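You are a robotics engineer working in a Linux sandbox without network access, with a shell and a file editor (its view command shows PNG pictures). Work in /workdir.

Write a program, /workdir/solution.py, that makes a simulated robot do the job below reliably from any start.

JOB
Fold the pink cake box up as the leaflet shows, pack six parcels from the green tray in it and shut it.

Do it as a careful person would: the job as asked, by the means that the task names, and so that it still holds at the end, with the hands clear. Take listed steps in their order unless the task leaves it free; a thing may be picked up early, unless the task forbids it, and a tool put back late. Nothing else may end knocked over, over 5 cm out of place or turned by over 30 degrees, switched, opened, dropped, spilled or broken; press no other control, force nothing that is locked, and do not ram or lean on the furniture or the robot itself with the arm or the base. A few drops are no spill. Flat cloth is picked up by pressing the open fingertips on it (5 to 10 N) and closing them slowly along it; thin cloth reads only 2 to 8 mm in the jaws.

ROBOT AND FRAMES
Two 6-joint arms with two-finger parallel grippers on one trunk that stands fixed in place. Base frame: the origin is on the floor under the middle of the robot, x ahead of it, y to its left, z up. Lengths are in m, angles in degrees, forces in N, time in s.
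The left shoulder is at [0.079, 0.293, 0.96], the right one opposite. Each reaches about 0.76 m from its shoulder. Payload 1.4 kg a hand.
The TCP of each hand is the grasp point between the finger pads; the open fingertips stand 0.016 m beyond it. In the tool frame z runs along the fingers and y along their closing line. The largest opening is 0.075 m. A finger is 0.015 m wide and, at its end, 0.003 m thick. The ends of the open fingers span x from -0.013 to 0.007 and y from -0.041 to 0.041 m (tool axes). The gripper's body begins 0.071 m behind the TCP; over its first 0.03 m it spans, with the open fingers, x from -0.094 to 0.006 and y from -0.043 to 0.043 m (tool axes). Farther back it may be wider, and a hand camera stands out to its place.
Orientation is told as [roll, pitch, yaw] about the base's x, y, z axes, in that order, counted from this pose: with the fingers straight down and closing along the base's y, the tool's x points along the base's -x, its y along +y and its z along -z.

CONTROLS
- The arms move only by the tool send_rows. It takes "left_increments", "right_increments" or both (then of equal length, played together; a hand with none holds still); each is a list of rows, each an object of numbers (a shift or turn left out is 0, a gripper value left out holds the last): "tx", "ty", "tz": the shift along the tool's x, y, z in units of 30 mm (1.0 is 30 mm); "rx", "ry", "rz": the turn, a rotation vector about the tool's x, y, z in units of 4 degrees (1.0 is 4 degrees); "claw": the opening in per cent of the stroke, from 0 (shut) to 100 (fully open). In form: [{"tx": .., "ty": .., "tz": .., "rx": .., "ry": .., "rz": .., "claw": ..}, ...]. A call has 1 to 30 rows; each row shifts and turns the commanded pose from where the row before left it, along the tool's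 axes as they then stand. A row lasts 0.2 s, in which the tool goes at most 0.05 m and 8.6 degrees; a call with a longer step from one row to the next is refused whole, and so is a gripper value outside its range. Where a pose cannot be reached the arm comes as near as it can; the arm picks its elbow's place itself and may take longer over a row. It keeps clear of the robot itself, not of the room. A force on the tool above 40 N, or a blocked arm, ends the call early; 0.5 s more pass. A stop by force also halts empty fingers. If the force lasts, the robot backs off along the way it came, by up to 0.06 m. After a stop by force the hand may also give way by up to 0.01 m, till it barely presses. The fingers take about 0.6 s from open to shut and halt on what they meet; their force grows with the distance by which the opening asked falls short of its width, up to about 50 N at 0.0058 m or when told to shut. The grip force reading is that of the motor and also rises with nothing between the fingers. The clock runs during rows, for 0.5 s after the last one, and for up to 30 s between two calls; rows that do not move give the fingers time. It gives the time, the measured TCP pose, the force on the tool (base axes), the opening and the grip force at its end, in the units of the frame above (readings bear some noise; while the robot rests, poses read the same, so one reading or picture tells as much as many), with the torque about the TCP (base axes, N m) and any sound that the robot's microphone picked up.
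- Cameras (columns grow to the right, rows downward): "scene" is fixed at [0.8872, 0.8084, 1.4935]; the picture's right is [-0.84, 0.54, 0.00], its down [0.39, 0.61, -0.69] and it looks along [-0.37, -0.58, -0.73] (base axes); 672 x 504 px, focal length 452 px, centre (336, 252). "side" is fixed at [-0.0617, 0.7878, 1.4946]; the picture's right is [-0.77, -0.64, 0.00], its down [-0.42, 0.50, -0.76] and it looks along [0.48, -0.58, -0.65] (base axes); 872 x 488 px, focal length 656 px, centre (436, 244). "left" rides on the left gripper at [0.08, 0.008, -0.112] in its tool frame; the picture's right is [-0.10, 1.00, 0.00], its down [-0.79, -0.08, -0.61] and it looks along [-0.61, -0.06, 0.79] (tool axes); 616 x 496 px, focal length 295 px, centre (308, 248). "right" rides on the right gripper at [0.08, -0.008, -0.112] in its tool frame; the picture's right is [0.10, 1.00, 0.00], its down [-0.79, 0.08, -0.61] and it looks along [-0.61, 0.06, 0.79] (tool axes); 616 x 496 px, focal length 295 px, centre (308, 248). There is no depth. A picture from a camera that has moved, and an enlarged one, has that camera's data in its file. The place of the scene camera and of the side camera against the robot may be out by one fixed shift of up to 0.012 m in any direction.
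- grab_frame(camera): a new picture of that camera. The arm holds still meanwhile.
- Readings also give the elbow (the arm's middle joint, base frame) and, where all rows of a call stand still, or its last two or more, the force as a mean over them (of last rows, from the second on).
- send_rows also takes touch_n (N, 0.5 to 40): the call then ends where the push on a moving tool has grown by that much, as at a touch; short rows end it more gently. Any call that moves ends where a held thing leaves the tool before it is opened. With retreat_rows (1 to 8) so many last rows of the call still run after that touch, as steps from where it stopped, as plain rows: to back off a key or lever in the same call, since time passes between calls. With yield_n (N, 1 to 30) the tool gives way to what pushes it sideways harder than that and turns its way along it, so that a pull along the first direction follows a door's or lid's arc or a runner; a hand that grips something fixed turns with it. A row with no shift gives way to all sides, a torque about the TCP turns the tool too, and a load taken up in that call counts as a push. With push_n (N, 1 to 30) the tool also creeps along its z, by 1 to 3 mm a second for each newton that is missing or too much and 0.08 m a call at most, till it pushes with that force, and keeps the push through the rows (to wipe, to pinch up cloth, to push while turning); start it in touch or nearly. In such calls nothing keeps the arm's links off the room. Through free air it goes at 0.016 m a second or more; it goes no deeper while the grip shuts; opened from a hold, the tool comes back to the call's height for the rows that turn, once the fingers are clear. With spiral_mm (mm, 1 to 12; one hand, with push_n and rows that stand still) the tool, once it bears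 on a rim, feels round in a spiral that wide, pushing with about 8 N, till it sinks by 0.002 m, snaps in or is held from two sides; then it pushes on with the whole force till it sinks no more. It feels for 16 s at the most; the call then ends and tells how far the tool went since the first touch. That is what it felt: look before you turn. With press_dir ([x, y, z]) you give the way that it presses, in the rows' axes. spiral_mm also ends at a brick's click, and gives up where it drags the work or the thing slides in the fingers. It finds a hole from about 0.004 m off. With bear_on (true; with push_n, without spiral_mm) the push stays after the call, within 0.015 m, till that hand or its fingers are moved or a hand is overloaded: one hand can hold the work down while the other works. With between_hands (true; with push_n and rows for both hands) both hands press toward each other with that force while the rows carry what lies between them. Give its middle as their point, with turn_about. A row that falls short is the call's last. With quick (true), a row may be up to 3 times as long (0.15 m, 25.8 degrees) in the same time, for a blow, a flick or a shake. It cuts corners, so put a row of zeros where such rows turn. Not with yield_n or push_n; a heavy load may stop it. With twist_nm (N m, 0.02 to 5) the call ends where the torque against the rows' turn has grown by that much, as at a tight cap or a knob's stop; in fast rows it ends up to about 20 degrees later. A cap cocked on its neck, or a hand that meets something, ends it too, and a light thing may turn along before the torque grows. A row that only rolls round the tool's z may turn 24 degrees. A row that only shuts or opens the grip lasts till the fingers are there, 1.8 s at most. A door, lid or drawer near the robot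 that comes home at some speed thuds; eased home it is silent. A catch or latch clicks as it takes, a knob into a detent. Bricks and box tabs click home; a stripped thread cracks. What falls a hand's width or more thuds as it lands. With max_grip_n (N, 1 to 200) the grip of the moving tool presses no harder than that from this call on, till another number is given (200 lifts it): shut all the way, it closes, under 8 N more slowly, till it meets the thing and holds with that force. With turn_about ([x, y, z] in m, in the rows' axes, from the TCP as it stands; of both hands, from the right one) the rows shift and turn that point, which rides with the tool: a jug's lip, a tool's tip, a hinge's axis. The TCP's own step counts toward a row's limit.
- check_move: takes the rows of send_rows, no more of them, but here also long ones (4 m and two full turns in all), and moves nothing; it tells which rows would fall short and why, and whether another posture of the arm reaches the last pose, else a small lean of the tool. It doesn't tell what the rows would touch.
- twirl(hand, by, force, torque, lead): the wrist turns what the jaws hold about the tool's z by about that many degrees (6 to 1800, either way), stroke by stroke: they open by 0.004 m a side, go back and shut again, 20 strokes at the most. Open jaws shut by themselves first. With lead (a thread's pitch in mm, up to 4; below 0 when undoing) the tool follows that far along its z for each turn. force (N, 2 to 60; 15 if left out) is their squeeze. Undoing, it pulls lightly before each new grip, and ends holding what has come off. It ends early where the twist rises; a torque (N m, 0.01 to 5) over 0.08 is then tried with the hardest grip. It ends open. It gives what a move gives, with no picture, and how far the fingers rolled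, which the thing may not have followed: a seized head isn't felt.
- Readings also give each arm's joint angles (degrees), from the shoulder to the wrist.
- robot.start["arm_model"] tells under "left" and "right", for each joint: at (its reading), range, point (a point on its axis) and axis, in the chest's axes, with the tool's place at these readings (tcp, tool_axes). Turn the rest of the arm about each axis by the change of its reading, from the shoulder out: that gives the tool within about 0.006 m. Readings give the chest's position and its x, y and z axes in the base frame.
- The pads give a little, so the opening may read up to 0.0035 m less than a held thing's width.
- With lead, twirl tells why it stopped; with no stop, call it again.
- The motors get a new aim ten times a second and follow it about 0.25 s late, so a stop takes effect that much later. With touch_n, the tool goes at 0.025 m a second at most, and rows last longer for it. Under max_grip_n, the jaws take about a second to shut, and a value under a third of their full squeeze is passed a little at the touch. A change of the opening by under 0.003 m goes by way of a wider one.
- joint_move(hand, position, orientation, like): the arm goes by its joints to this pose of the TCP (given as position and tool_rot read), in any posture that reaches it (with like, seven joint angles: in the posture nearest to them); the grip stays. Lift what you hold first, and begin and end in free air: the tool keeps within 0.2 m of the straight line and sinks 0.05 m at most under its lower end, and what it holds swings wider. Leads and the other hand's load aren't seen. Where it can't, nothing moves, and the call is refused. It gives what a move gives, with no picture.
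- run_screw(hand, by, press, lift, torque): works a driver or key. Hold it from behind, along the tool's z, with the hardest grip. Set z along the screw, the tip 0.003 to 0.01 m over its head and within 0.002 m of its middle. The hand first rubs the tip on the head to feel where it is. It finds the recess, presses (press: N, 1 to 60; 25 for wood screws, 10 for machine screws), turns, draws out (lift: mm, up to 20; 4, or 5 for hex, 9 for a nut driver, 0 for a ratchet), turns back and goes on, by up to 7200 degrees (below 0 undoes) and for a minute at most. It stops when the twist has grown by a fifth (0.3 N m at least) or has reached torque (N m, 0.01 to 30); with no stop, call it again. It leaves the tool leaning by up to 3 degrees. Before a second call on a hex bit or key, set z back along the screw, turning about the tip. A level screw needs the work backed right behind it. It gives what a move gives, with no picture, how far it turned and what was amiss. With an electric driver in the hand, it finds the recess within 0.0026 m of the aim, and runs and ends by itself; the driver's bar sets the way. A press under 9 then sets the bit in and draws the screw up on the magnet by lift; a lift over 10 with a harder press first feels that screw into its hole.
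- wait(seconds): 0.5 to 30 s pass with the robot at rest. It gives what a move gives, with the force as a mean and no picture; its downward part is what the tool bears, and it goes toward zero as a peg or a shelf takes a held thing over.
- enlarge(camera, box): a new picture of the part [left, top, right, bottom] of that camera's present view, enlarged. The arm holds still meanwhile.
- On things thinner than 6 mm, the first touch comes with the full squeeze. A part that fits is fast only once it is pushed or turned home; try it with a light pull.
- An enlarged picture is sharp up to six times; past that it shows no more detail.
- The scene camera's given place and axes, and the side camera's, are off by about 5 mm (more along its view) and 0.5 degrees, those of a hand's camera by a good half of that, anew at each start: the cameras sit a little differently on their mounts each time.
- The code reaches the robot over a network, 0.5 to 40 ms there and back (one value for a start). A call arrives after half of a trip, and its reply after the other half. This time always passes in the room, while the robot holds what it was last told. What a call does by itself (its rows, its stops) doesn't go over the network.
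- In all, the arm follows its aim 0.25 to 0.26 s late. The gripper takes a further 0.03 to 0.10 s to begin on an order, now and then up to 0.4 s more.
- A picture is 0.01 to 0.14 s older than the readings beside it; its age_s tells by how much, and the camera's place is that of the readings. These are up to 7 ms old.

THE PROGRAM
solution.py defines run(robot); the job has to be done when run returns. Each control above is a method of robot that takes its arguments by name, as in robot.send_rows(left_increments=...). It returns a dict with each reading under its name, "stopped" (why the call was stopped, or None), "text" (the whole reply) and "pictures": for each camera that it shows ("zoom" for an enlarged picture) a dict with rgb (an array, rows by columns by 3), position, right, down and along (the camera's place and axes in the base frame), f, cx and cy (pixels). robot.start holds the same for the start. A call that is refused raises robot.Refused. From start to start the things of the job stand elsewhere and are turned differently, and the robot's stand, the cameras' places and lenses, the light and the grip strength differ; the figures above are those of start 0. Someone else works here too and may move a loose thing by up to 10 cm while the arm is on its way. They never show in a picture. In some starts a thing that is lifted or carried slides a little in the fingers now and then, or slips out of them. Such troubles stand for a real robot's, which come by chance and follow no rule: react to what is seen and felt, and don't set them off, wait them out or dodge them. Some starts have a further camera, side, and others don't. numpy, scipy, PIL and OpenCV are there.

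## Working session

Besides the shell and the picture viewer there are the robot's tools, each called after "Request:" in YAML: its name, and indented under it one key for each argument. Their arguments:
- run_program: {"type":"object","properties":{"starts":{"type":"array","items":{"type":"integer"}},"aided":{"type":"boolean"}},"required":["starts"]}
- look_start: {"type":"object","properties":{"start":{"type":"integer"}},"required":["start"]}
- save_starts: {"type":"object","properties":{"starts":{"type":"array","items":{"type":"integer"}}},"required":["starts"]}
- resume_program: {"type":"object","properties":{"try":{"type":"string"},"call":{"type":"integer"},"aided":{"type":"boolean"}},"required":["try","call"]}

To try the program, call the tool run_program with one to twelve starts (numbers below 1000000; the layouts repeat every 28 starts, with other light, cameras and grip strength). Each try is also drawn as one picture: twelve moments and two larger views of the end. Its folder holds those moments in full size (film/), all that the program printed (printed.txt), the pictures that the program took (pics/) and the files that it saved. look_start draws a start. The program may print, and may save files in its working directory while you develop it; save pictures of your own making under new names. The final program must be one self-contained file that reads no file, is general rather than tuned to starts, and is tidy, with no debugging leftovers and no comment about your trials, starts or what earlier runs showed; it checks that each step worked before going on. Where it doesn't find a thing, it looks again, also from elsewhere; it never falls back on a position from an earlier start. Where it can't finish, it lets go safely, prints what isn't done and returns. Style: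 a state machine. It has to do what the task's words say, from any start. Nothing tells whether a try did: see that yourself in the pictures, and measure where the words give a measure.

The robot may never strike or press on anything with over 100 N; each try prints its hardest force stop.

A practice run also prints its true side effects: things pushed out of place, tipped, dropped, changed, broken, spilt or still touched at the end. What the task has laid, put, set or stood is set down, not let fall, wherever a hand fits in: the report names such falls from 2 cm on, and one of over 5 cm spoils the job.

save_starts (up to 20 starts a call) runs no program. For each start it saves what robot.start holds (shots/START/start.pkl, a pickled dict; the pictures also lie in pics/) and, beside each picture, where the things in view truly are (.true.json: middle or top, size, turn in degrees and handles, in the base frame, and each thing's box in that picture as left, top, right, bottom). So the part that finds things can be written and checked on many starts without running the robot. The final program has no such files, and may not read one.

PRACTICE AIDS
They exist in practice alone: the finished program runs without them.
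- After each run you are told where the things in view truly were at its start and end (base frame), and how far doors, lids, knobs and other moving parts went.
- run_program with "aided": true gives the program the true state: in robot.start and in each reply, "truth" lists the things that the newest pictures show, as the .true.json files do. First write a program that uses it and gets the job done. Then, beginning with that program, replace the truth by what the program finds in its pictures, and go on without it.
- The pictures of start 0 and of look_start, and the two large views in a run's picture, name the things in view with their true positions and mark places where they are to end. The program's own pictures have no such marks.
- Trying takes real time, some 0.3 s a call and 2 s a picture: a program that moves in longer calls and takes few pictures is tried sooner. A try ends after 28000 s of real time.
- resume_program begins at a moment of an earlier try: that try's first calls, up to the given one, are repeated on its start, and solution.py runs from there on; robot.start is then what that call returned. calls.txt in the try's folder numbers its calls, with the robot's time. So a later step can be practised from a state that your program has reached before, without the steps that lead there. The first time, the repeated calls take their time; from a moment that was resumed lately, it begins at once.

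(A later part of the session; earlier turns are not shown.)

```bash
cd /workdir && cat src/8_lid.py src/9_parcels.py
```

```text
# ---------------------------------------------------------------- the lid
LID_FLEX = 12
TUCK, TUCK_FOLD = 66, 108


def backed(pose, distance):
    return pose[0] - distance * pose[1][:, 2], pose[1]


def tuck_grip(world, angle, rest, offset, pitch, flip, tuck=TUCK):
    """The pose in which the jaws hold the edge of the tuck while the back wall is bent from its rest to this angle."""
    fold, shift = world.frames({'back': angle, 'lid': min(0.8 * (angle - rest), LID_FLEX), 'tuck': tuck})['tuck']
    across, outward, face = fold.T
    tool = about(face, pitch) @ np.column_stack([-flip * across, -flip * face, -outward])
    return fold @ mm(offset, 320, 0) + shift - tool @ TIP, tool


def lid_block(world, back, lid):
    fold, shift = world.frames({'back': back, 'lid': lid})['lid']
    return shift + fold @ mm(0, 217, 20), fold, mm(92, 81, 22)


def plan_tuck_lift(world):
    """The grip on the tuck with which to lift the lid off the table, and the angle that it gets to."""
    start = world.angles['back']
    for end in (46, 40, 35):
        motions = [(0.2 * abs(grip[1]), *map(np.array, zip(*(tuck_grip(world, angle, start, *grip) for angle in (start, end / 2, end)))), grip)
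                   for grip in product((0, -35), range(-10, 41, 10), (1, -1))]
        motions = [motion for motion in motions
                   if world.room_for('left', motion[1][:1], motion[2][:1], 0.02, ['tuck'], other=[]) > 0]
        if motions and (motion := handiest(world, 'left', motions, 0.004, 0, ignore=carried_by(['back']), other=[])):
            return motion[3], end
    raise Trouble('the tuck is out of reach')


def pin_floor(mover, swept):
    """The right hand holds the floor down, clear of the rising lid and of these blocks."""
    spots = [mm(x, y, 0) for y in (0, -25) for x in (0, -40, 40)]
    anchor = plan_pin(mover.world, 'right', spots, swept + [lid_block(mover.world, 92, 14)])
    if anchor is None:
        raise Trouble('the right hand cannot hold the floor down')
    pin(mover, 'right', anchor, 14)


def lift_lid(mover):
    """Pinch the tuck, give it its last fold, and bend the back wall up by it till a finger fits under the lid."""
    world, arm, start = mover.world, mover.arms['left'], mover.world.angles['back']
    grip, end = plan_tuck_lift(world)
    pin_floor(mover, [block for angle in (start, end / 2, end)
                      for block in arm.blocks(arm.reach(*tuck_grip(world, angle, start, *grip))[0], 0.03)])
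    mover.travel('left', backed(tuck_grip(world, start, start, *grip), 0.04), 0.04)
    mover.confirm('left')
    rest = 0.6 * (end - 12)
    way = [tuck_grip(world, angle, start, *grip) for angle in np.linspace(start, end, 14)]
    back = [tuck_grip(world, angle, rest, *grip) for angle in np.linspace(end, rest, 9)]
    folding = [tuck_grip(world, start, start, *grip, tuck) for tuck in np.linspace(TUCK, TUCK_FOLD, 7)]
    world.expect('tuck', TUCK, 5)
    world.expect('lid', 3, 2)
    world.loosen('back', 0, 40)
    mover.settle('left', backed(way[0], 0.035), 0.0015, 2)
    mover.follow('left', [backed(way[0], distance) for distance in (0.022, 0.01, 0, 0)])
    mover.follow('left', way[:1] * 3 + folding + folding[-1:] * 15, 0.)
    mover.follow('left', folding[::-1])
    mover.follow('left', way + way[-1:] * 16)
    mover.follow('left', back + back[-1:])
    mover.follow('left', back[-1:] * 3 + [backed(back[-1], distance) for distance in (0.01, 0.03, 0.05, 0.07)], 0.024)
    mover.look('left')


def behind_lid(world, back, lid, inset, gap=0.0045):
    """The point off the lid's outer face, so far in from its end."""
    fold, shift = world.frames({'back': back, 'lid': lid})['lid']
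    return fold @ [0, 0.298 - inset, -gap] + shift


def raising_points(world):
    """The way of a fingertip that comes in under the end of the lid and pushes the back wall upright."""
    rest = min(world.angles['back'] + 0.77 * world.angles['lid'], 50)
    low = max(rest - 11, 3.5)
    points = [behind_lid(world, angle, 0, inset) for angle, inset in ((rest, -0.05), (low, -0.03), (low, -0.005), (low, 0.012))]
    return points + [behind_lid(world, angle, np.clip(0.5 * (angle - rest), 0, LID_FLEX), np.interp(angle, [rest, 90], [0.018, 0.03]))
                     for angle in np.linspace(low, 91, int((91 - low) / 4.5) + 1)[1:]]


def shutting_point(world, lid):
    """From there on the fingertip slides toward the middle of the lid, which leaves room for the other hand."""
    return behind_lid(world, 90, lid, np.interp(lid, [12, 30, 60], [0.03, 0.04, 0.095]))


def tip_at(point, tool):
    return point - tool @ TIP, tool


def plan_push(world, points):
    """The handiest tool axes with which the shut fingers, coming from behind the lid, pass through these points."""
    lean = -32 * world.box_axes[:2, 1] + 12 * unit(world.box_place - world.arms['left'].points[0])[:2]
    points = np.array(points)[np.linspace(0, len(points) - 1, 7).round().astype(int)]
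    motions = [(0.4 * cost, points - tool @ TIP, [tool] * len(points)) for cost, tool in stances(lean, (0, 10, 20))]
    motion = handiest(world, 'left', motions, 0, 0.003, ignore=list(PANELS))
    if motion is None:
        raise Trouble('the lid is out of reach')
    return motion[2][0]


def raise_back(mover):
    """Push the lid from behind till the back wall stands, and hold it there for the crease to set."""
    world = mover.world
    if 'right' not in mover.pins:
        pin_floor(mover, [])
    points = raising_points(world)
    tool = plan_push(world, points)
    poses = [tip_at(point, tool) for point in points]
    mover.travel('left', poses[0], 0.)
    world.expect('lid', 3, 3)
    world.loosen('back', 10, 70)
    mover.follow('left', poses[1:])
    mover.rest(8)
    mover.follow('left', poses[:8:-1])
    unpin(mover, 'right')
    mover.park('right')


def plan_stop(world, other):
    """The tool axes with which the shut fingers of the right hand keep the box from sliding, and guide the tuck."""
    points = world.in_room([mm(0, -93, 30), mm(0, -125, 60), tuck_point(64, 35), tuck_point(64, 96), tuck_point(80, 96)])
    lean = 40 * world.box_axes[:2, 1] + 10 * unit(world.box_place - world.arms['right'].points[0])[:2]
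    motions = [(0.3 * cost, [points[0] - tool @ TIP], [tool]) for cost, tool in stances(lean, (0, 10, 20))
               if world.arms['right'].reach(points - tool @ TIP, np.array([tool] * len(points)))[1].min() > 4]
    motion = motions and handiest(world, 'right', motions, 0, 0.002, other=other)
    if not motion:
        raise Trouble('the front of the box is out of reach')
    return motion[2][0]


def tuck_frame(lid, tuck):
    return panel_frames({'back': 88, 'lid': lid + 2, 'tuck': tuck})['tuck']


def tuck_point(lid, tuck):
    """Where in the box's frame a fingertip bears on the outside of the tuck."""
    fold, shift = tuck_frame(lid, tuck)
    return fold @ [0, 0.298 + np.interp(lid, [64, 80], [0.03, 0.024]), -0.0035] + shift


def shut_lid(mover):
    """The left hand pushes the lid over and down; the right one backs the box at first, then guides the tuck in."""
    world, arm = mover.world, mover.arms['left']
    left = plan_push(world, raising_points(world) + [shutting_point(world, lid) for lid in range(18, 91, 6)])
    swept = [block for lid in (18, 40, 60, 90) for block in arm.blocks(arm.reach(*tip_at(shutting_point(world, lid), left))[0], 0)]
    right = plan_stop(world, swept + [lid_block(world, 90, lid) for lid in (30, 45, 60)])

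    def on_lid(*angles):
        return [tip_at(shutting_point(world, lid), left) for lid in angles]

    def ahead(*places):
        return [tip_at(world.in_room(mm(0, *place)), right) for place in places]

    def on_tuck(lids, tucks):
        pairs = list(np.broadcast(lids, tucks))
        return mover.way_through('right', [tip_at(world.in_room(tuck_point(*pair)), right) for pair in pairs],
                                 [(np.interp(pair[1], [55, 62, 96], [0, 1, 3]) * world.box_axes @ tuck_frame(*pair)[0][:, 2], TIP)
                                  for pair in pairs])

    mover.travel('left', tip_at(raising_points(world)[0], left), 0.)
    mover.travel('right', *ahead((-115, 60)), 0.)
    mover.confirm('right')
    mover.follow('right', ahead((-113, 45), (-110, 32), (-103, 30), (-97, 30), (-93, 30), (-93, 30)))
    mover.settle('right', *ahead((-93, 30)), 0.002, 2)
    world.move_box(world.box_place, -0.004 * world.box_axes[:, 1], 0)
    mover.follow('left', [tip_at(point, left) for point in raising_points(world)[1:]])
    mover.follow('left', on_lid(18, 24, 30, 35))
    mover.follow('left', on_lid(40, 45, 50, 55))
    mover.follow('right', ahead((-105, 35), (-125, 50), (-128, 75), (-120, 100)))
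    mover.follow('left', on_lid(60, 64, 64), None, [(-2 * UP, TIP)])
    for tucks in ((35, 45, 55, 62), (70, 78), (85, 92), (96, 96)):
        mover.play({'right': on_tuck(64, tucks)})
    for lids in ((66, 68, 70), (72, 74, 76), (78, 80, 80)):
        mover.play({'left': mover.way_through('left', on_lid(*lids), [(-3 * UP, TIP)]), 'right': on_tuck(lids, 96)})
    mover.follow('right', ahead((-85, 62), (-100, 66), (-120, 75), (-145, 90)))
    mover.follow('left', on_lid(82, 84, 86, 88, 90, 90), None, [(-6 * UP, TIP)])
    mover.follow('left', on_lid(90) * 3, None, [(-9 * UP, TIP)])
    mover.rest(10)
    height = arm.pose[0][2] - on_lid(90)[0][0][2]
    mover.follow('left', [raised(on_lid(90)[0], height) for height in (0, 0.005, 0.01, 0.02, 0.04, 0.07, 0.1, 0.13)])
    return height < 0.006


# ---------------------------------------------------------------- the parcels
PADS = mm(0, 0, 9)
SPOTS = [mm(x, y, 0) for y in (41, -30) for x in (52, -52, 0)]
RELAY = mm(0, -150, 0)
# How a hand has a parcel: its pitch, how far off the parcel's middle, and whether the jaws span its length.
Hold = namedtuple('Hold', 'hand pitch shift lengthwise')
Parcel = namedtuple('Parcel', 'place yaw')


def parcel_block(parcel):
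    return parcel.place, about(UP, parcel.yaw), PARCEL / 2


def handiest_hold(world, parcel, hold, leeway):
    """The cost and the pose of the best way to have a parcel so, with the jaws open by a leeway; or None."""
    yaw, motions = parcel.yaw + 90 * hold.lengthwise, []
    for heading, roll in product((yaw, yaw + 180), (0, 10, -10, 20, -20)):
        tool = about(UP, heading) @ about([1, 0, 0], roll) @ about([0, 1, 0], -hold.pitch) @ FINGERS_DOWN
        tcp = parcel.place + np.r_[-hold.shift * ray(heading), 0.0015 + 0.02 * abs(ray(roll)[1])] - tool @ PADS
        motions.append((0.6 * abs(roll), [tcp, tcp + 0.07 * UP], [tool] * 2))
    motion = handiest(world, hold.hand, motions, jaws_for(hold, leeway), 0.004, other=[])
    if motion is None:
        return None
    slack = world.arms[hold.hand].reach(np.array(motion[1]), np.array(motion[2]))[1].min()
    return motion[0] + max(15 - slack, 0) + 0.1 * abs(hold.pitch), (motion[1][0], motion[2][0])


def jaws_for(hold, leeway):
    return min(PARCEL[0 if hold.lengthwise else 1] + leeway, STROKE)


def plan_put(world, goal, hold, pivot=24):
    """The cost and the pose with which a held parcel is best set down, pivoting a little in the jaws; or None."""
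    puts = [(put[0] + 0.5 * abs(change), put[1]) for change in range(-pivot, pivot + 1, 12)
            if (put := handiest_hold(world, goal, hold._replace(pitch=hold.pitch + change), 0.008))]
    return min(puts, key=lambda put: put[0], default=None)


def plan_hold(world, hand, parcel, goal_for, pivot):
    """The hold with which a hand can best take a parcel to its goal, or None."""
    for shift, lengthwise in ((0, False), (0.018, False), (0, True)):
        holds = [(take[0] + put[0], hold) for pitch in range(-24, 49, 12) for hold in [Hold(hand, pitch, shift, lengthwise)]
                 if (take := handiest_hold(world, parcel, hold, 0.02)) and (put := plan_put(world, goal_for(hold), hold, pivot))]
        if holds:
            return min(holds, key=lambda option: option[0])[1]
    return None


def parcel_near(view, place, within):
    """The parcel that a picture shows nearest to a place, or None."""
    found = [Parcel(np.r_[at[:2], place[2]], yaw) for at, yaw, _ in find_parcels(view, place, within)]
    return min((parcel for parcel in found if np.linalg.norm(parcel.place - place) < within),
               key=lambda parcel: np.linalg.norm(parcel.place - place), default=None)


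def take_parcel(mover, parcel, hold):
    """Look at a parcel from above it, grip it and lift it."""
    hand = hold.hand
    mover.travel(hand, raised(handiest_hold(mover.world, parcel, hold, 0.02)[1], 0.055), jaws_for(hold, 0.022))
    mover.rest()
    parcel = parcel_near(mover.view(hand), parcel.place, 0.025)
    take = parcel and handiest_hold(mover.world, parcel, hold, 0.02)
    if not take:
        raise Trouble('a parcel is not where it was')
    mover.line(hand, [raised(take[1], 0.033)])
    mover.settle(hand, raised(take[1], 0.03), 0.0015, 2)
    mover.follow(hand, [raised(take[1], height) for height in (0.018, 0.008, 0, 0)])
    mover.grip(hand, 0., max_grip_n=20)
    if not has_parcel(mover, hand) or mover.follow(hand, [raised(take[1], height) for height in (0.005, 0.02, 0.04, 0.065)], carrying=True):
        raise Trouble('a parcel was missed or slipped')


def has_parcel(mover, hand):
    return mover.arms[hand].opening > 0.012 and mover.squeeze(hand) > 4


def put_parcel(mover, goal, hold):
    hand, put = hold.hand, plan_put(mover.world, goal, hold)
    if put is None:
        raise Trouble('there is no room to set the parcel down')
    mover.travel(hand, raised(put[1], 0.065))
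    pose, = mover.confirm(hand, put[1])
    if not has_parcel(mover, hand) or mover.follow(hand, [raised(pose, height) for height in (0.05, 0.035, 0.028, 0.028)], carrying=True):
        raise Trouble('a parcel slipped')
    mover.settle(hand, raised(pose, 0.028), 0.0015, 2)
    if not has_parcel(mover, hand):
        raise Trouble('a parcel slipped')
    mover.follow(hand, [raised(pose, height) for height in (0.017, 0.008, 0.001, -0.002, -0.002)], carrying=True)
    mover.grip(hand, mover.arms[hand].opening + 0.0105, max_grip_n=200)
    mover.follow(hand, [raised(pose, height) for height in (0.005, 0.02, 0.04, 0.065)])
```

```bash
cd /workdir && grep -n "" runs/070_start0/log.txt | awk -F: '{print}' | sed -n '/STATE latch/,/STATE lid_flaps/p' | cut -c1-260 | head -30; cat dev/v.py | head -60; cat dev/ed.py
```

```text
93:406 STATE latch t=663 [414 270 -10] nea=88 rim=10 inn=8 fro=43 nfe=89 nbe=88 fbe=89
94:409   see l pin 0.55/211  d [-2  2 -1] e [-13   1   0] fro=43(43) inn=15(8)
95:413   see r roll_front 0.58/180  d [ -3 -12   1] e [-16 -11   1] fro=43 inn=15(8)
96:423   see l roll_front 0.17/135 BAD d [0 0 0] e [ 30 -15 -28] fro=90(54) rim=90(26) inn=15(5)
97:459   see l latch 0.45/152  d [-10   8   2] e [-9  4  0] fro=94(13) rim=84(19) inn=96(5)
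98:460   see s latch 0.41/328  d [ 0 -2  0] e [-10   2   0] fro=93(13) rim=86(19) inn=99(5)
99:460 STATE lid_flaps t=732 [399 264  -7] nea=87 far=88 rim=19 inn=5 fro=13 nfe=88 ffe=88 nbe=88
"""v.py run n0 n1 [hinges,...] : per-call trace"""
import sys
exec(open('/workdir/dev/lib.py').read())
SHORT['tuck']='lid flap'
def opened(run):
    d=glob.glob(f'/workdir/runs/{run}*')[0]; st,pics,log,L=pickle.load(open(d+'/log.pkl','rb')); st['pictures']=pics
    return d,st,log,L
def true_angles(truth): return {k:t['now'] for k,v in SHORT.items() for t in truth or [] if t['name'].endswith(v) and 'now' in t}
def true_box(truth): return next(([*t['centre'],t['yaw'],t['tilt']] for t in truth or [] if t['name']=='pink cake box'),None)
def ab(k): return ''.join(x[0] for x in k.split()) if ' ' in k else k[:3]
def at(run,n):
    """world and view as at the look of call n"""
    d,st,log,L=opened(run); l=[l for l in L if l['n']==n]; w=World(st); e=[e for e in log if e['n']==n][0]
    if l: w.state[:]=l[0]['state']; w.cover=l[0]['cover'].astype('f8'); w.loose={(h,) if isinstance(h,str) else h:(a.reshape(len(a),-1),b) for h,(a,b) in l[0]['loose'].items()}
    else: w.state[:]=e['state']
    r=[x for x in log if x['n']<=n and 'left_position' in x['reply']][-1]['reply']
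    for a in w.arms.values(): a.read(r)
    shots=[x['n'] for x in log if x['call'] in('grab_frame','enlarge')]; f=sorted(glob.glob(d+'/pics/*.png'))[-len(shots):][shots.index(n)]; p=json.load(open(f[:-4]+'.json')); p['rgb']=cv2.imread(f)[...,::-1].copy()
    for k in('position','right','down','along'): p[k]=np.array(p[k])
    return w,View(w,e['args']['camera'],p),e
if __name__=='__main__':
    d,st,log,L=opened(sys.argv[1]); w=World(st); H=sys.argv[4].split(',') if len(sys.argv)>4 else []; I=lambda v:' '.join('%.0f'%x for x in v)
    for e in log:
        if int(sys.argv[2])<=e['n']<=int(sys.argv[3]) and e['call'] in('send_rows','wait'):
            r=e['reply']; w.state[:]=e['state']; T=true_angles(r.get('truth')); B=true_box(r.get('truth'))
            fn=[x for x in e['where'] if x[0] not in('call','play','follow','run','line','rest','grip')][0]; s='%d %s'%(e['n'],fn[0][:9])
            hands=[h for h in w.arms if h+'_increments' in e['args']]
            if not hands and e['args'].get('seconds',0)<1: continue
            for h in hands or ['left']:
                a=w.arms[h]; a.read(r); p,R=a.pose
                tips=[w.in_box(p+R@[0,k*a.opening/2,.016])*1e3+[0,0,1.5] for k in((1,-1) if a.opening>.002 else (0,))]
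                s+=' %s%s [%s] F[%s] w%.1f/%.0f'%(h[0],e['args'].get(h+'_increments',''),'|'.join(map(I,tips)),I(a.force@w.box_axes),a.opening*1e3,r[h+'_finger_force'])
            if B: s+=' box[%s]'%I([*(w.in_box(B[:3])*1e3),B[3]-w.box_lie[2]])
            print(s,*['%s=%.0f'%(ab(k),v) for k,v in T.items() if ab(k) in H],(r['stopped'] or '')[11:17])
def sub(f,a,b,n=1):
    f='/workdir/'+f; s=open(f).read(); assert s.count(a)>=1,(f,a); assert n==0 or s.count(a)==1,('many',f,a); open(f,'w').write(s.replace(a,b))
def cut(f,a,b,new):
    f='/workdir/'+f; s=open(f).read(); i=s.index(a); j=s.index(b,i) if b else len(s); open(f,'w').write(s[:i]+new+s[j:])
def add(f,new): open('/workdir/'+f,'a').write(new)
S,F,M,FO,L,P,J,A='src/4_sight.py','src/5_finding.py','src/6_motion.py','src/7_folds.py','src/8_lid.py','src/9_parcels.py','src/9z_job.py','src/3_arm.py'
```

```bash
cd /workdir && sed -n 262,282p src/4_sight.py; cat dev/revision.py; ls dev
```

```text
        beyond, within = (sample(card, np.clip(pixels + side * normals, -9, 9999))[0] > 0 for side in (4, -4))
        banded = cut & (kind == 'cut') & beyond & within
        points = points + face * (np.where(cut == (facing > 0), -CARD / 2, CARD / 2) * ~banded)[:, None]
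        seen = view.shows(points) & (banded | (~beyond | (kind == 'slot')) & (np.abs(facing) > 0.1))
        for k, (name, (fold, shift)) in enumerate(frames.items()):
            eye, ends = (view.place - shift) @ fold, (points - shift) @ fold
            through = seen & (owner != k) & (ends[:, 2] * eye[2] < 0)
            if through.any():
                share = ends[through, 2:] / (ends[through, 2:] - eye[2])
                seen[through] = ~inside(PANELS[name][3], ends[through] + share * (eye - ends[through]))
        return Edges(owner[seen], points[seen], view.project(points[seen]), normals[seen], face[seen, 2] > 0.97, cut[seen], banded[seen])

    def edge_slopes(self, view, frames, points, normals, owner):
        """How far the edge points move along their pixel normals with each part of the state."""
        pull = view.pixel_slopes(points, normals)
        slopes = -np.hstack([cross(points - view.place, pull), pull]) @ view.slopes
        slopes[:, BOX] = np.hstack([cross(points - self.box_place, pull), pull])
        for index, name in enumerate(PANELS):
            mine = owner == index
            while PANELS[name][0] and mine.any():
                (fold, shift), (parent, hinge, out, _) = frames[name], PANELS[name]
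"""revision.py run [n0 n1 step]: study every stored look again, from the state before it"""
import os; os.environ['OMP_NUM_THREADS']=os.environ['OPENBLAS_NUM_THREADS']='1'
__name__='x'
exec(open('/workdir/dev/v.py').read()); cv2.setNumThreads(1)
import functools; opened=functools.cache(opened)
_fit=World.fit_box
def fit(w,v,r): w.last=_fit(w,v,r); return w.last
World.fit_box=fit
def truths(log):
    T={}; B=None; out={}
    for e in log:
        t=e['reply'].get('truth'); T={**T,**true_angles(t)}; B=true_box(t) or B; out[e['n']]=(T,B,true_angles(t) if t else None)
    return out
if len(sys.argv)>1:
  run=sys.argv[1]; a=[int(x) for x in sys.argv[2:]] or [1,9999,1]; d,st,log,L=opened(run); TR=truths(log); seen=set(); R=[]
  for l in [l for l in L if a[0]<=l['n']<=a[1]][::a[2]]:
    if l['n'] in seen: continue
    seen.add(l['n']); w,v,e=at(run,l['n']); T,B,_=TR[l['n']]; lie=w.box_lie
    w.loose={h:(o,b*0) for h,(o,b) in w.loose.items()} if l['cam']!='scene' else {}
    lo=sum(w.loose,()); t=time.process_time(); w.study(v,*l['args']); t=time.process_time()-t
    print(l['n'],l['cam'][0],[x[0] for x in e['where'] if x[0] not in('call','view','glance','look','confirm','begin','close_view','peer')][0][:10],'%.2f/%d'%l['fit'],'> %.2f/%d'%w.last,'d',((w.box_lie-lie)*[1e3,1e3,1]).round().astype(int),'e',((w.box_lie-[*B[:2],B[3]])*[1e3,1e3,1]).round().astype(int),*['%s=%.0f(%.0f)'%(ab(h),w.angles[h],T.get(h,0)) for h in HINGES if h in lo or abs(w.angles[h]-T.get(h,0))>8],'%.1fs'%t,flush=True)
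a1.py
a2.py
a3.py
a4.py
a5.py
a6.py
base.py
common.py
dev.py
dev_old.py
dry.py
e1.py
e10.py
e11.py
e12.py
e13.py
e14.py
e15.py
e16.py
e17.py
e18.py
e19.py
e2.py
e20.py
e21.py
e22.py
e23.py
e3.py
e4.py
e5.py
e6.py
e7.py
e8.py
e9.py
ed.py
feas.py
fit0.py
lib.py
maps.py
model.py
pic.py
revision.py
t1.py
t2.py
t3.py
t4.py
t5.py
t6.py
tr.py
tr2.py
v.py
x.py
```

```bash
cd /workdir && python3 dev/v.py 070_start0 406 432 fro,rim,inn | cut -c1-230; python3 dev/v.py 070_start5 403 436 fro,rim,inn | cut -c1-230; timeout 100 python3 dev/revision.py 070_start0 406 425 1
```

```text
407 travel l2 [-27 35 24] F[-1 -0 1] w0.0/39 box[11 2 -0 -0] rim=10 inn=8 fro=43 
410 pin l6 [-31 32 1] F[-2 2 24] w0.0/38 box[13 1 -0 0] rim=10 inn=8 fro=43 
411 travel r4 [70 -187 87] F[-4 -3 1] w0.0/39 box[13 1 -0 0] rim=10 inn=8 
414 settle r2 [67 -185 82] F[1 1 -1] w0.0/39 box[14 13 -0 -1] rim=10 inn=8 
415 settle r2 [68 -186 84] F[1 1 -1] w0.0/39 box[14 13 -0 -1] rim=10 inn=8 
416 roll_fron r12 [67 -74 77|67 -106 49] F[-5 -6 2] w42.5/0 box[14 13 -0 -1] rim=14 inn=11 fro=83 
417 roll_fron r4 [69 -64 65|69 -107 26] F[-4 -8 7] w58.6/1 box[14 13 -0 -1] rim=22 inn=15 fro=90 
418 roll_fron r3 [68 -60 58|68 -99 22] F[-3 -8 10] w52.6/1 box[15 13 -0 -1] rim=39 inn=18 fro=91 
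419 roll_fron r3 [68 -58 56|68 -93 23] F[-2 -8 10] w47.9/1 box[15 13 -0 -1] rim=49 inn=18 fro=91 
420 unpin l5 [-19 50 45] F[0 -1 -2] w0.0/38 box[15 13 -0 -1] rim=52 inn=18 fro=91 
421 travel l12 [-51 -36 76|-51 -86 99] F[0 -0 -2] w55.5/0 box[-32 9 -1 28] rim=26 inn=5 fro=54 
424 settle l2 [-56 -51 77|-57 -101 101] F[3 2 -2] w55.5/0 box[-32 10 -1 28] rim=26 inn=5 fro=53 
425 settle l2 [-55 -52 77|-56 -102 101] F[1 0 -0] w55.5/0 box[-32 10 -1 28] rim=26 inn=5 fro=53 
426 roll_fron l5 [-54 -50 37|-55 -101 60] F[-2 0 1] w55.5/0 box[-33 10 -1 28] rim=26 inn=5 fro=52 
427 roll_fron r5 [73 -154 125|71 -190 94] F[4 3 -1] w47.6/0 box[-37 14 0 28] rim=26 inn=5 fro=50 
428 roll_fron l4 [-53 -58 36|-54 -119 37] F[-2 1 1] w61.6/0 box[-37 14 0 28] rim=23 inn=5 fro=41 
429 roll_fron l3 [-57 -58 29|-56 -95 29] F[-0 0 2] w36.9/0 box[-37 14 0 28] rim=23 inn=5 fro=41 
430 roll_fron l3 [-56 -68 19|-57 -92 19] F[-2 1 2] w24.4/0 box[-36 16 -1 28] rim=23 inn=5 fro=41 
431 roll_fron l2 [-56 -77 19|-56 -87 19] F[1 0 1] w10.3/0 box[-29 18 0 22] rim=23 inn=5 fro=40 
432 roll_fron l3 [-55 -80 19|-55 -85 19] F[1 -0 -1] w4.6/0 box[6 3 -0 0] rim=23 inn=5 fro=40 
404 travel l10 [35 28 22] F[2 0 -2] w0.0/40 box[7 5 -1 -1] rim=9 inn=9 fro=41 
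407 pin l6 [31 28 1] F[-3 -1 27] w0.0/39 box[9 2 -0 0] rim=9 inn=9 
408 travel r4 [73 -189 86] F[-2 -2 1] w0.0/43 box[9 2 -0 0] rim=9 inn=9 
411 settle r2 [66 -188 83] F[2 2 -1] w0.0/43 box[8 2 -1 0] rim=9 inn=9 
412 settle r2 [68 -186 85] F[-1 -2 -2] w0.0/43 box[8 2 -1 0] rim=9 inn=9 
413 roll_fron r12 [70 -71 82|70 -103 52] F[-5 -6 2] w42.8/0 box[8 2 -1 0] rim=15 inn=13 fro=89 
414 roll_fron r4 [70 -60 71|70 -103 31] F[-3 -5 7] w58.4/2 box[8 2 -1 0] rim=29 inn=23 fro=90 
415 roll_fron r3 [70 -56 58|70 -94 22] F[-3 -6 7] w52.4/1 box[8 2 -1 0] rim=53 inn=24 fro=90 
416 roll_fron r3 [70 -55 55|70 -90 22] F[-3 -5 7] w47.6/2 box[8 2 -1 0] rim=60 inn=23 fro=90 
417 unpin l5 [41 30 42] F[-0 1 -2] w0.0/39 box[8 2 -1 0] rim=62 inn=23 fro=90 
418 travel l7 [-52 -53 75|-51 -104 99] F[1 0 -2] w56.4/0 box[8 2 -1 0] rim=63 inn=22 fro=90 
421 settle l2 [-54 -50 77|-53 -101 101] F[3 0 -1] w56.4/0 box[10 3 -0 -0] rim=64 inn=22 fro=90 
422 settle l2 [-55 -51 78|-55 -102 102] F[3 2 -2] w56.4/0 box[10 3 -0 -0] rim=64 inn=22 fro=90 
423 roll_fron l5 [-62 -53 39|-61 -103 63] F[-2 -1 5] w56.1/0 box[10 3 -0 -0] rim=95 inn=22 fro=90 
424 roll_fron r5 [70 -154 127|69 -190 97] F[4 2 -1] w47.4/0 box[10 3 -0 -0] rim=96 inn=21 fro=90 
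425 roll_fron l4 [-61 -54 37|-62 -116 38] F[-2 -1 5] w62.1/0 box[10 0 -0 -0] rim=97 inn=21 fro=90 
426 roll_fron l3 [-60 -59 30|-60 -96 31] F[-1 -3 8] w37.5/1 box[9 -8 -1 1] rim=98 inn=27 fro=90 
427 roll_fron l3 [-57 -67 23|-57 -94 24] F[1 -0 0] w26.9/2 box[11 -3 -0 1] rim=97 inn=52 fro=90 row 3 
428 roll_fron l4 [-57 -66 21|-57 -93 21] F[-1 -1 5] w26.9/2 r4 [69 -156 125|68 -191 94] F[3 2 -1] w47.4/0 box[12 -3 -0 1] rim=97 inn=53 fro=90 
429 roll_fron l2 [-57 -70 21|-57 -86 21] F[2 -1 8] w15.6/28 box[12 6 1 1] rim=78 inn=89 fro=90 
430 roll_fron l3 [-56 -75 21|-56 -83 21] F[-2 -0 4] w8.7/33 box[13 7 2 -0] rim=70 inn=110 fro=90 
431 roll_fron l3 [-56 -73 21|-56 -85 21] F[-1 -1 4] w12.0/28 box[13 5 -0 1] rim=69 inn=104 fro=90 
432 travel r5 [45 -79 77] F[1 2 0] w0.0/39 box[14 2 -0 -0] rim=70 inn=109 fro=90 
433 settle r2 [44 -78 77] F[-1 -2 1] w0.0/39 box[14 2 -0 -0] rim=70 inn=109 fro=90 
434 press_rim r3 [44 -78 61] F[-0 -1 1] w0.0/38 box[14 2 -0 -0] rim=70 inn=109 fro=90 
435 press_rim r1 [44 -78 54] F[1 -2 6] w0.0/38 box[14 2 -0 -0] rim=70 inn=109 fro=90 
436 press_rim r1 [44 -79 52] F[-0 -1 9] w0.0/38 box[14 2 -0 -0] rim=70 inn=109 fro=90 
406 s lift_front 0.48/284 > 0.88/242 d [-2 -1  0] e [-11   0   0] 0.0s
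409 l pin 0.55/211 > 0.95/166 d [0 1 0] e [-11   0   0] fro=43(43) 0.1s
413 r roll_front 0.58/180 > 0.85/183 d [0 1 1] e [-13   2   1] fro=43(43) 0.1s
423 l roll_front 0.17/135 > 0.16/131 d [0 0 0] e [ 30 -15 -28] fro=90(54) rim=90(26) inn=15(5) 0.1s
```

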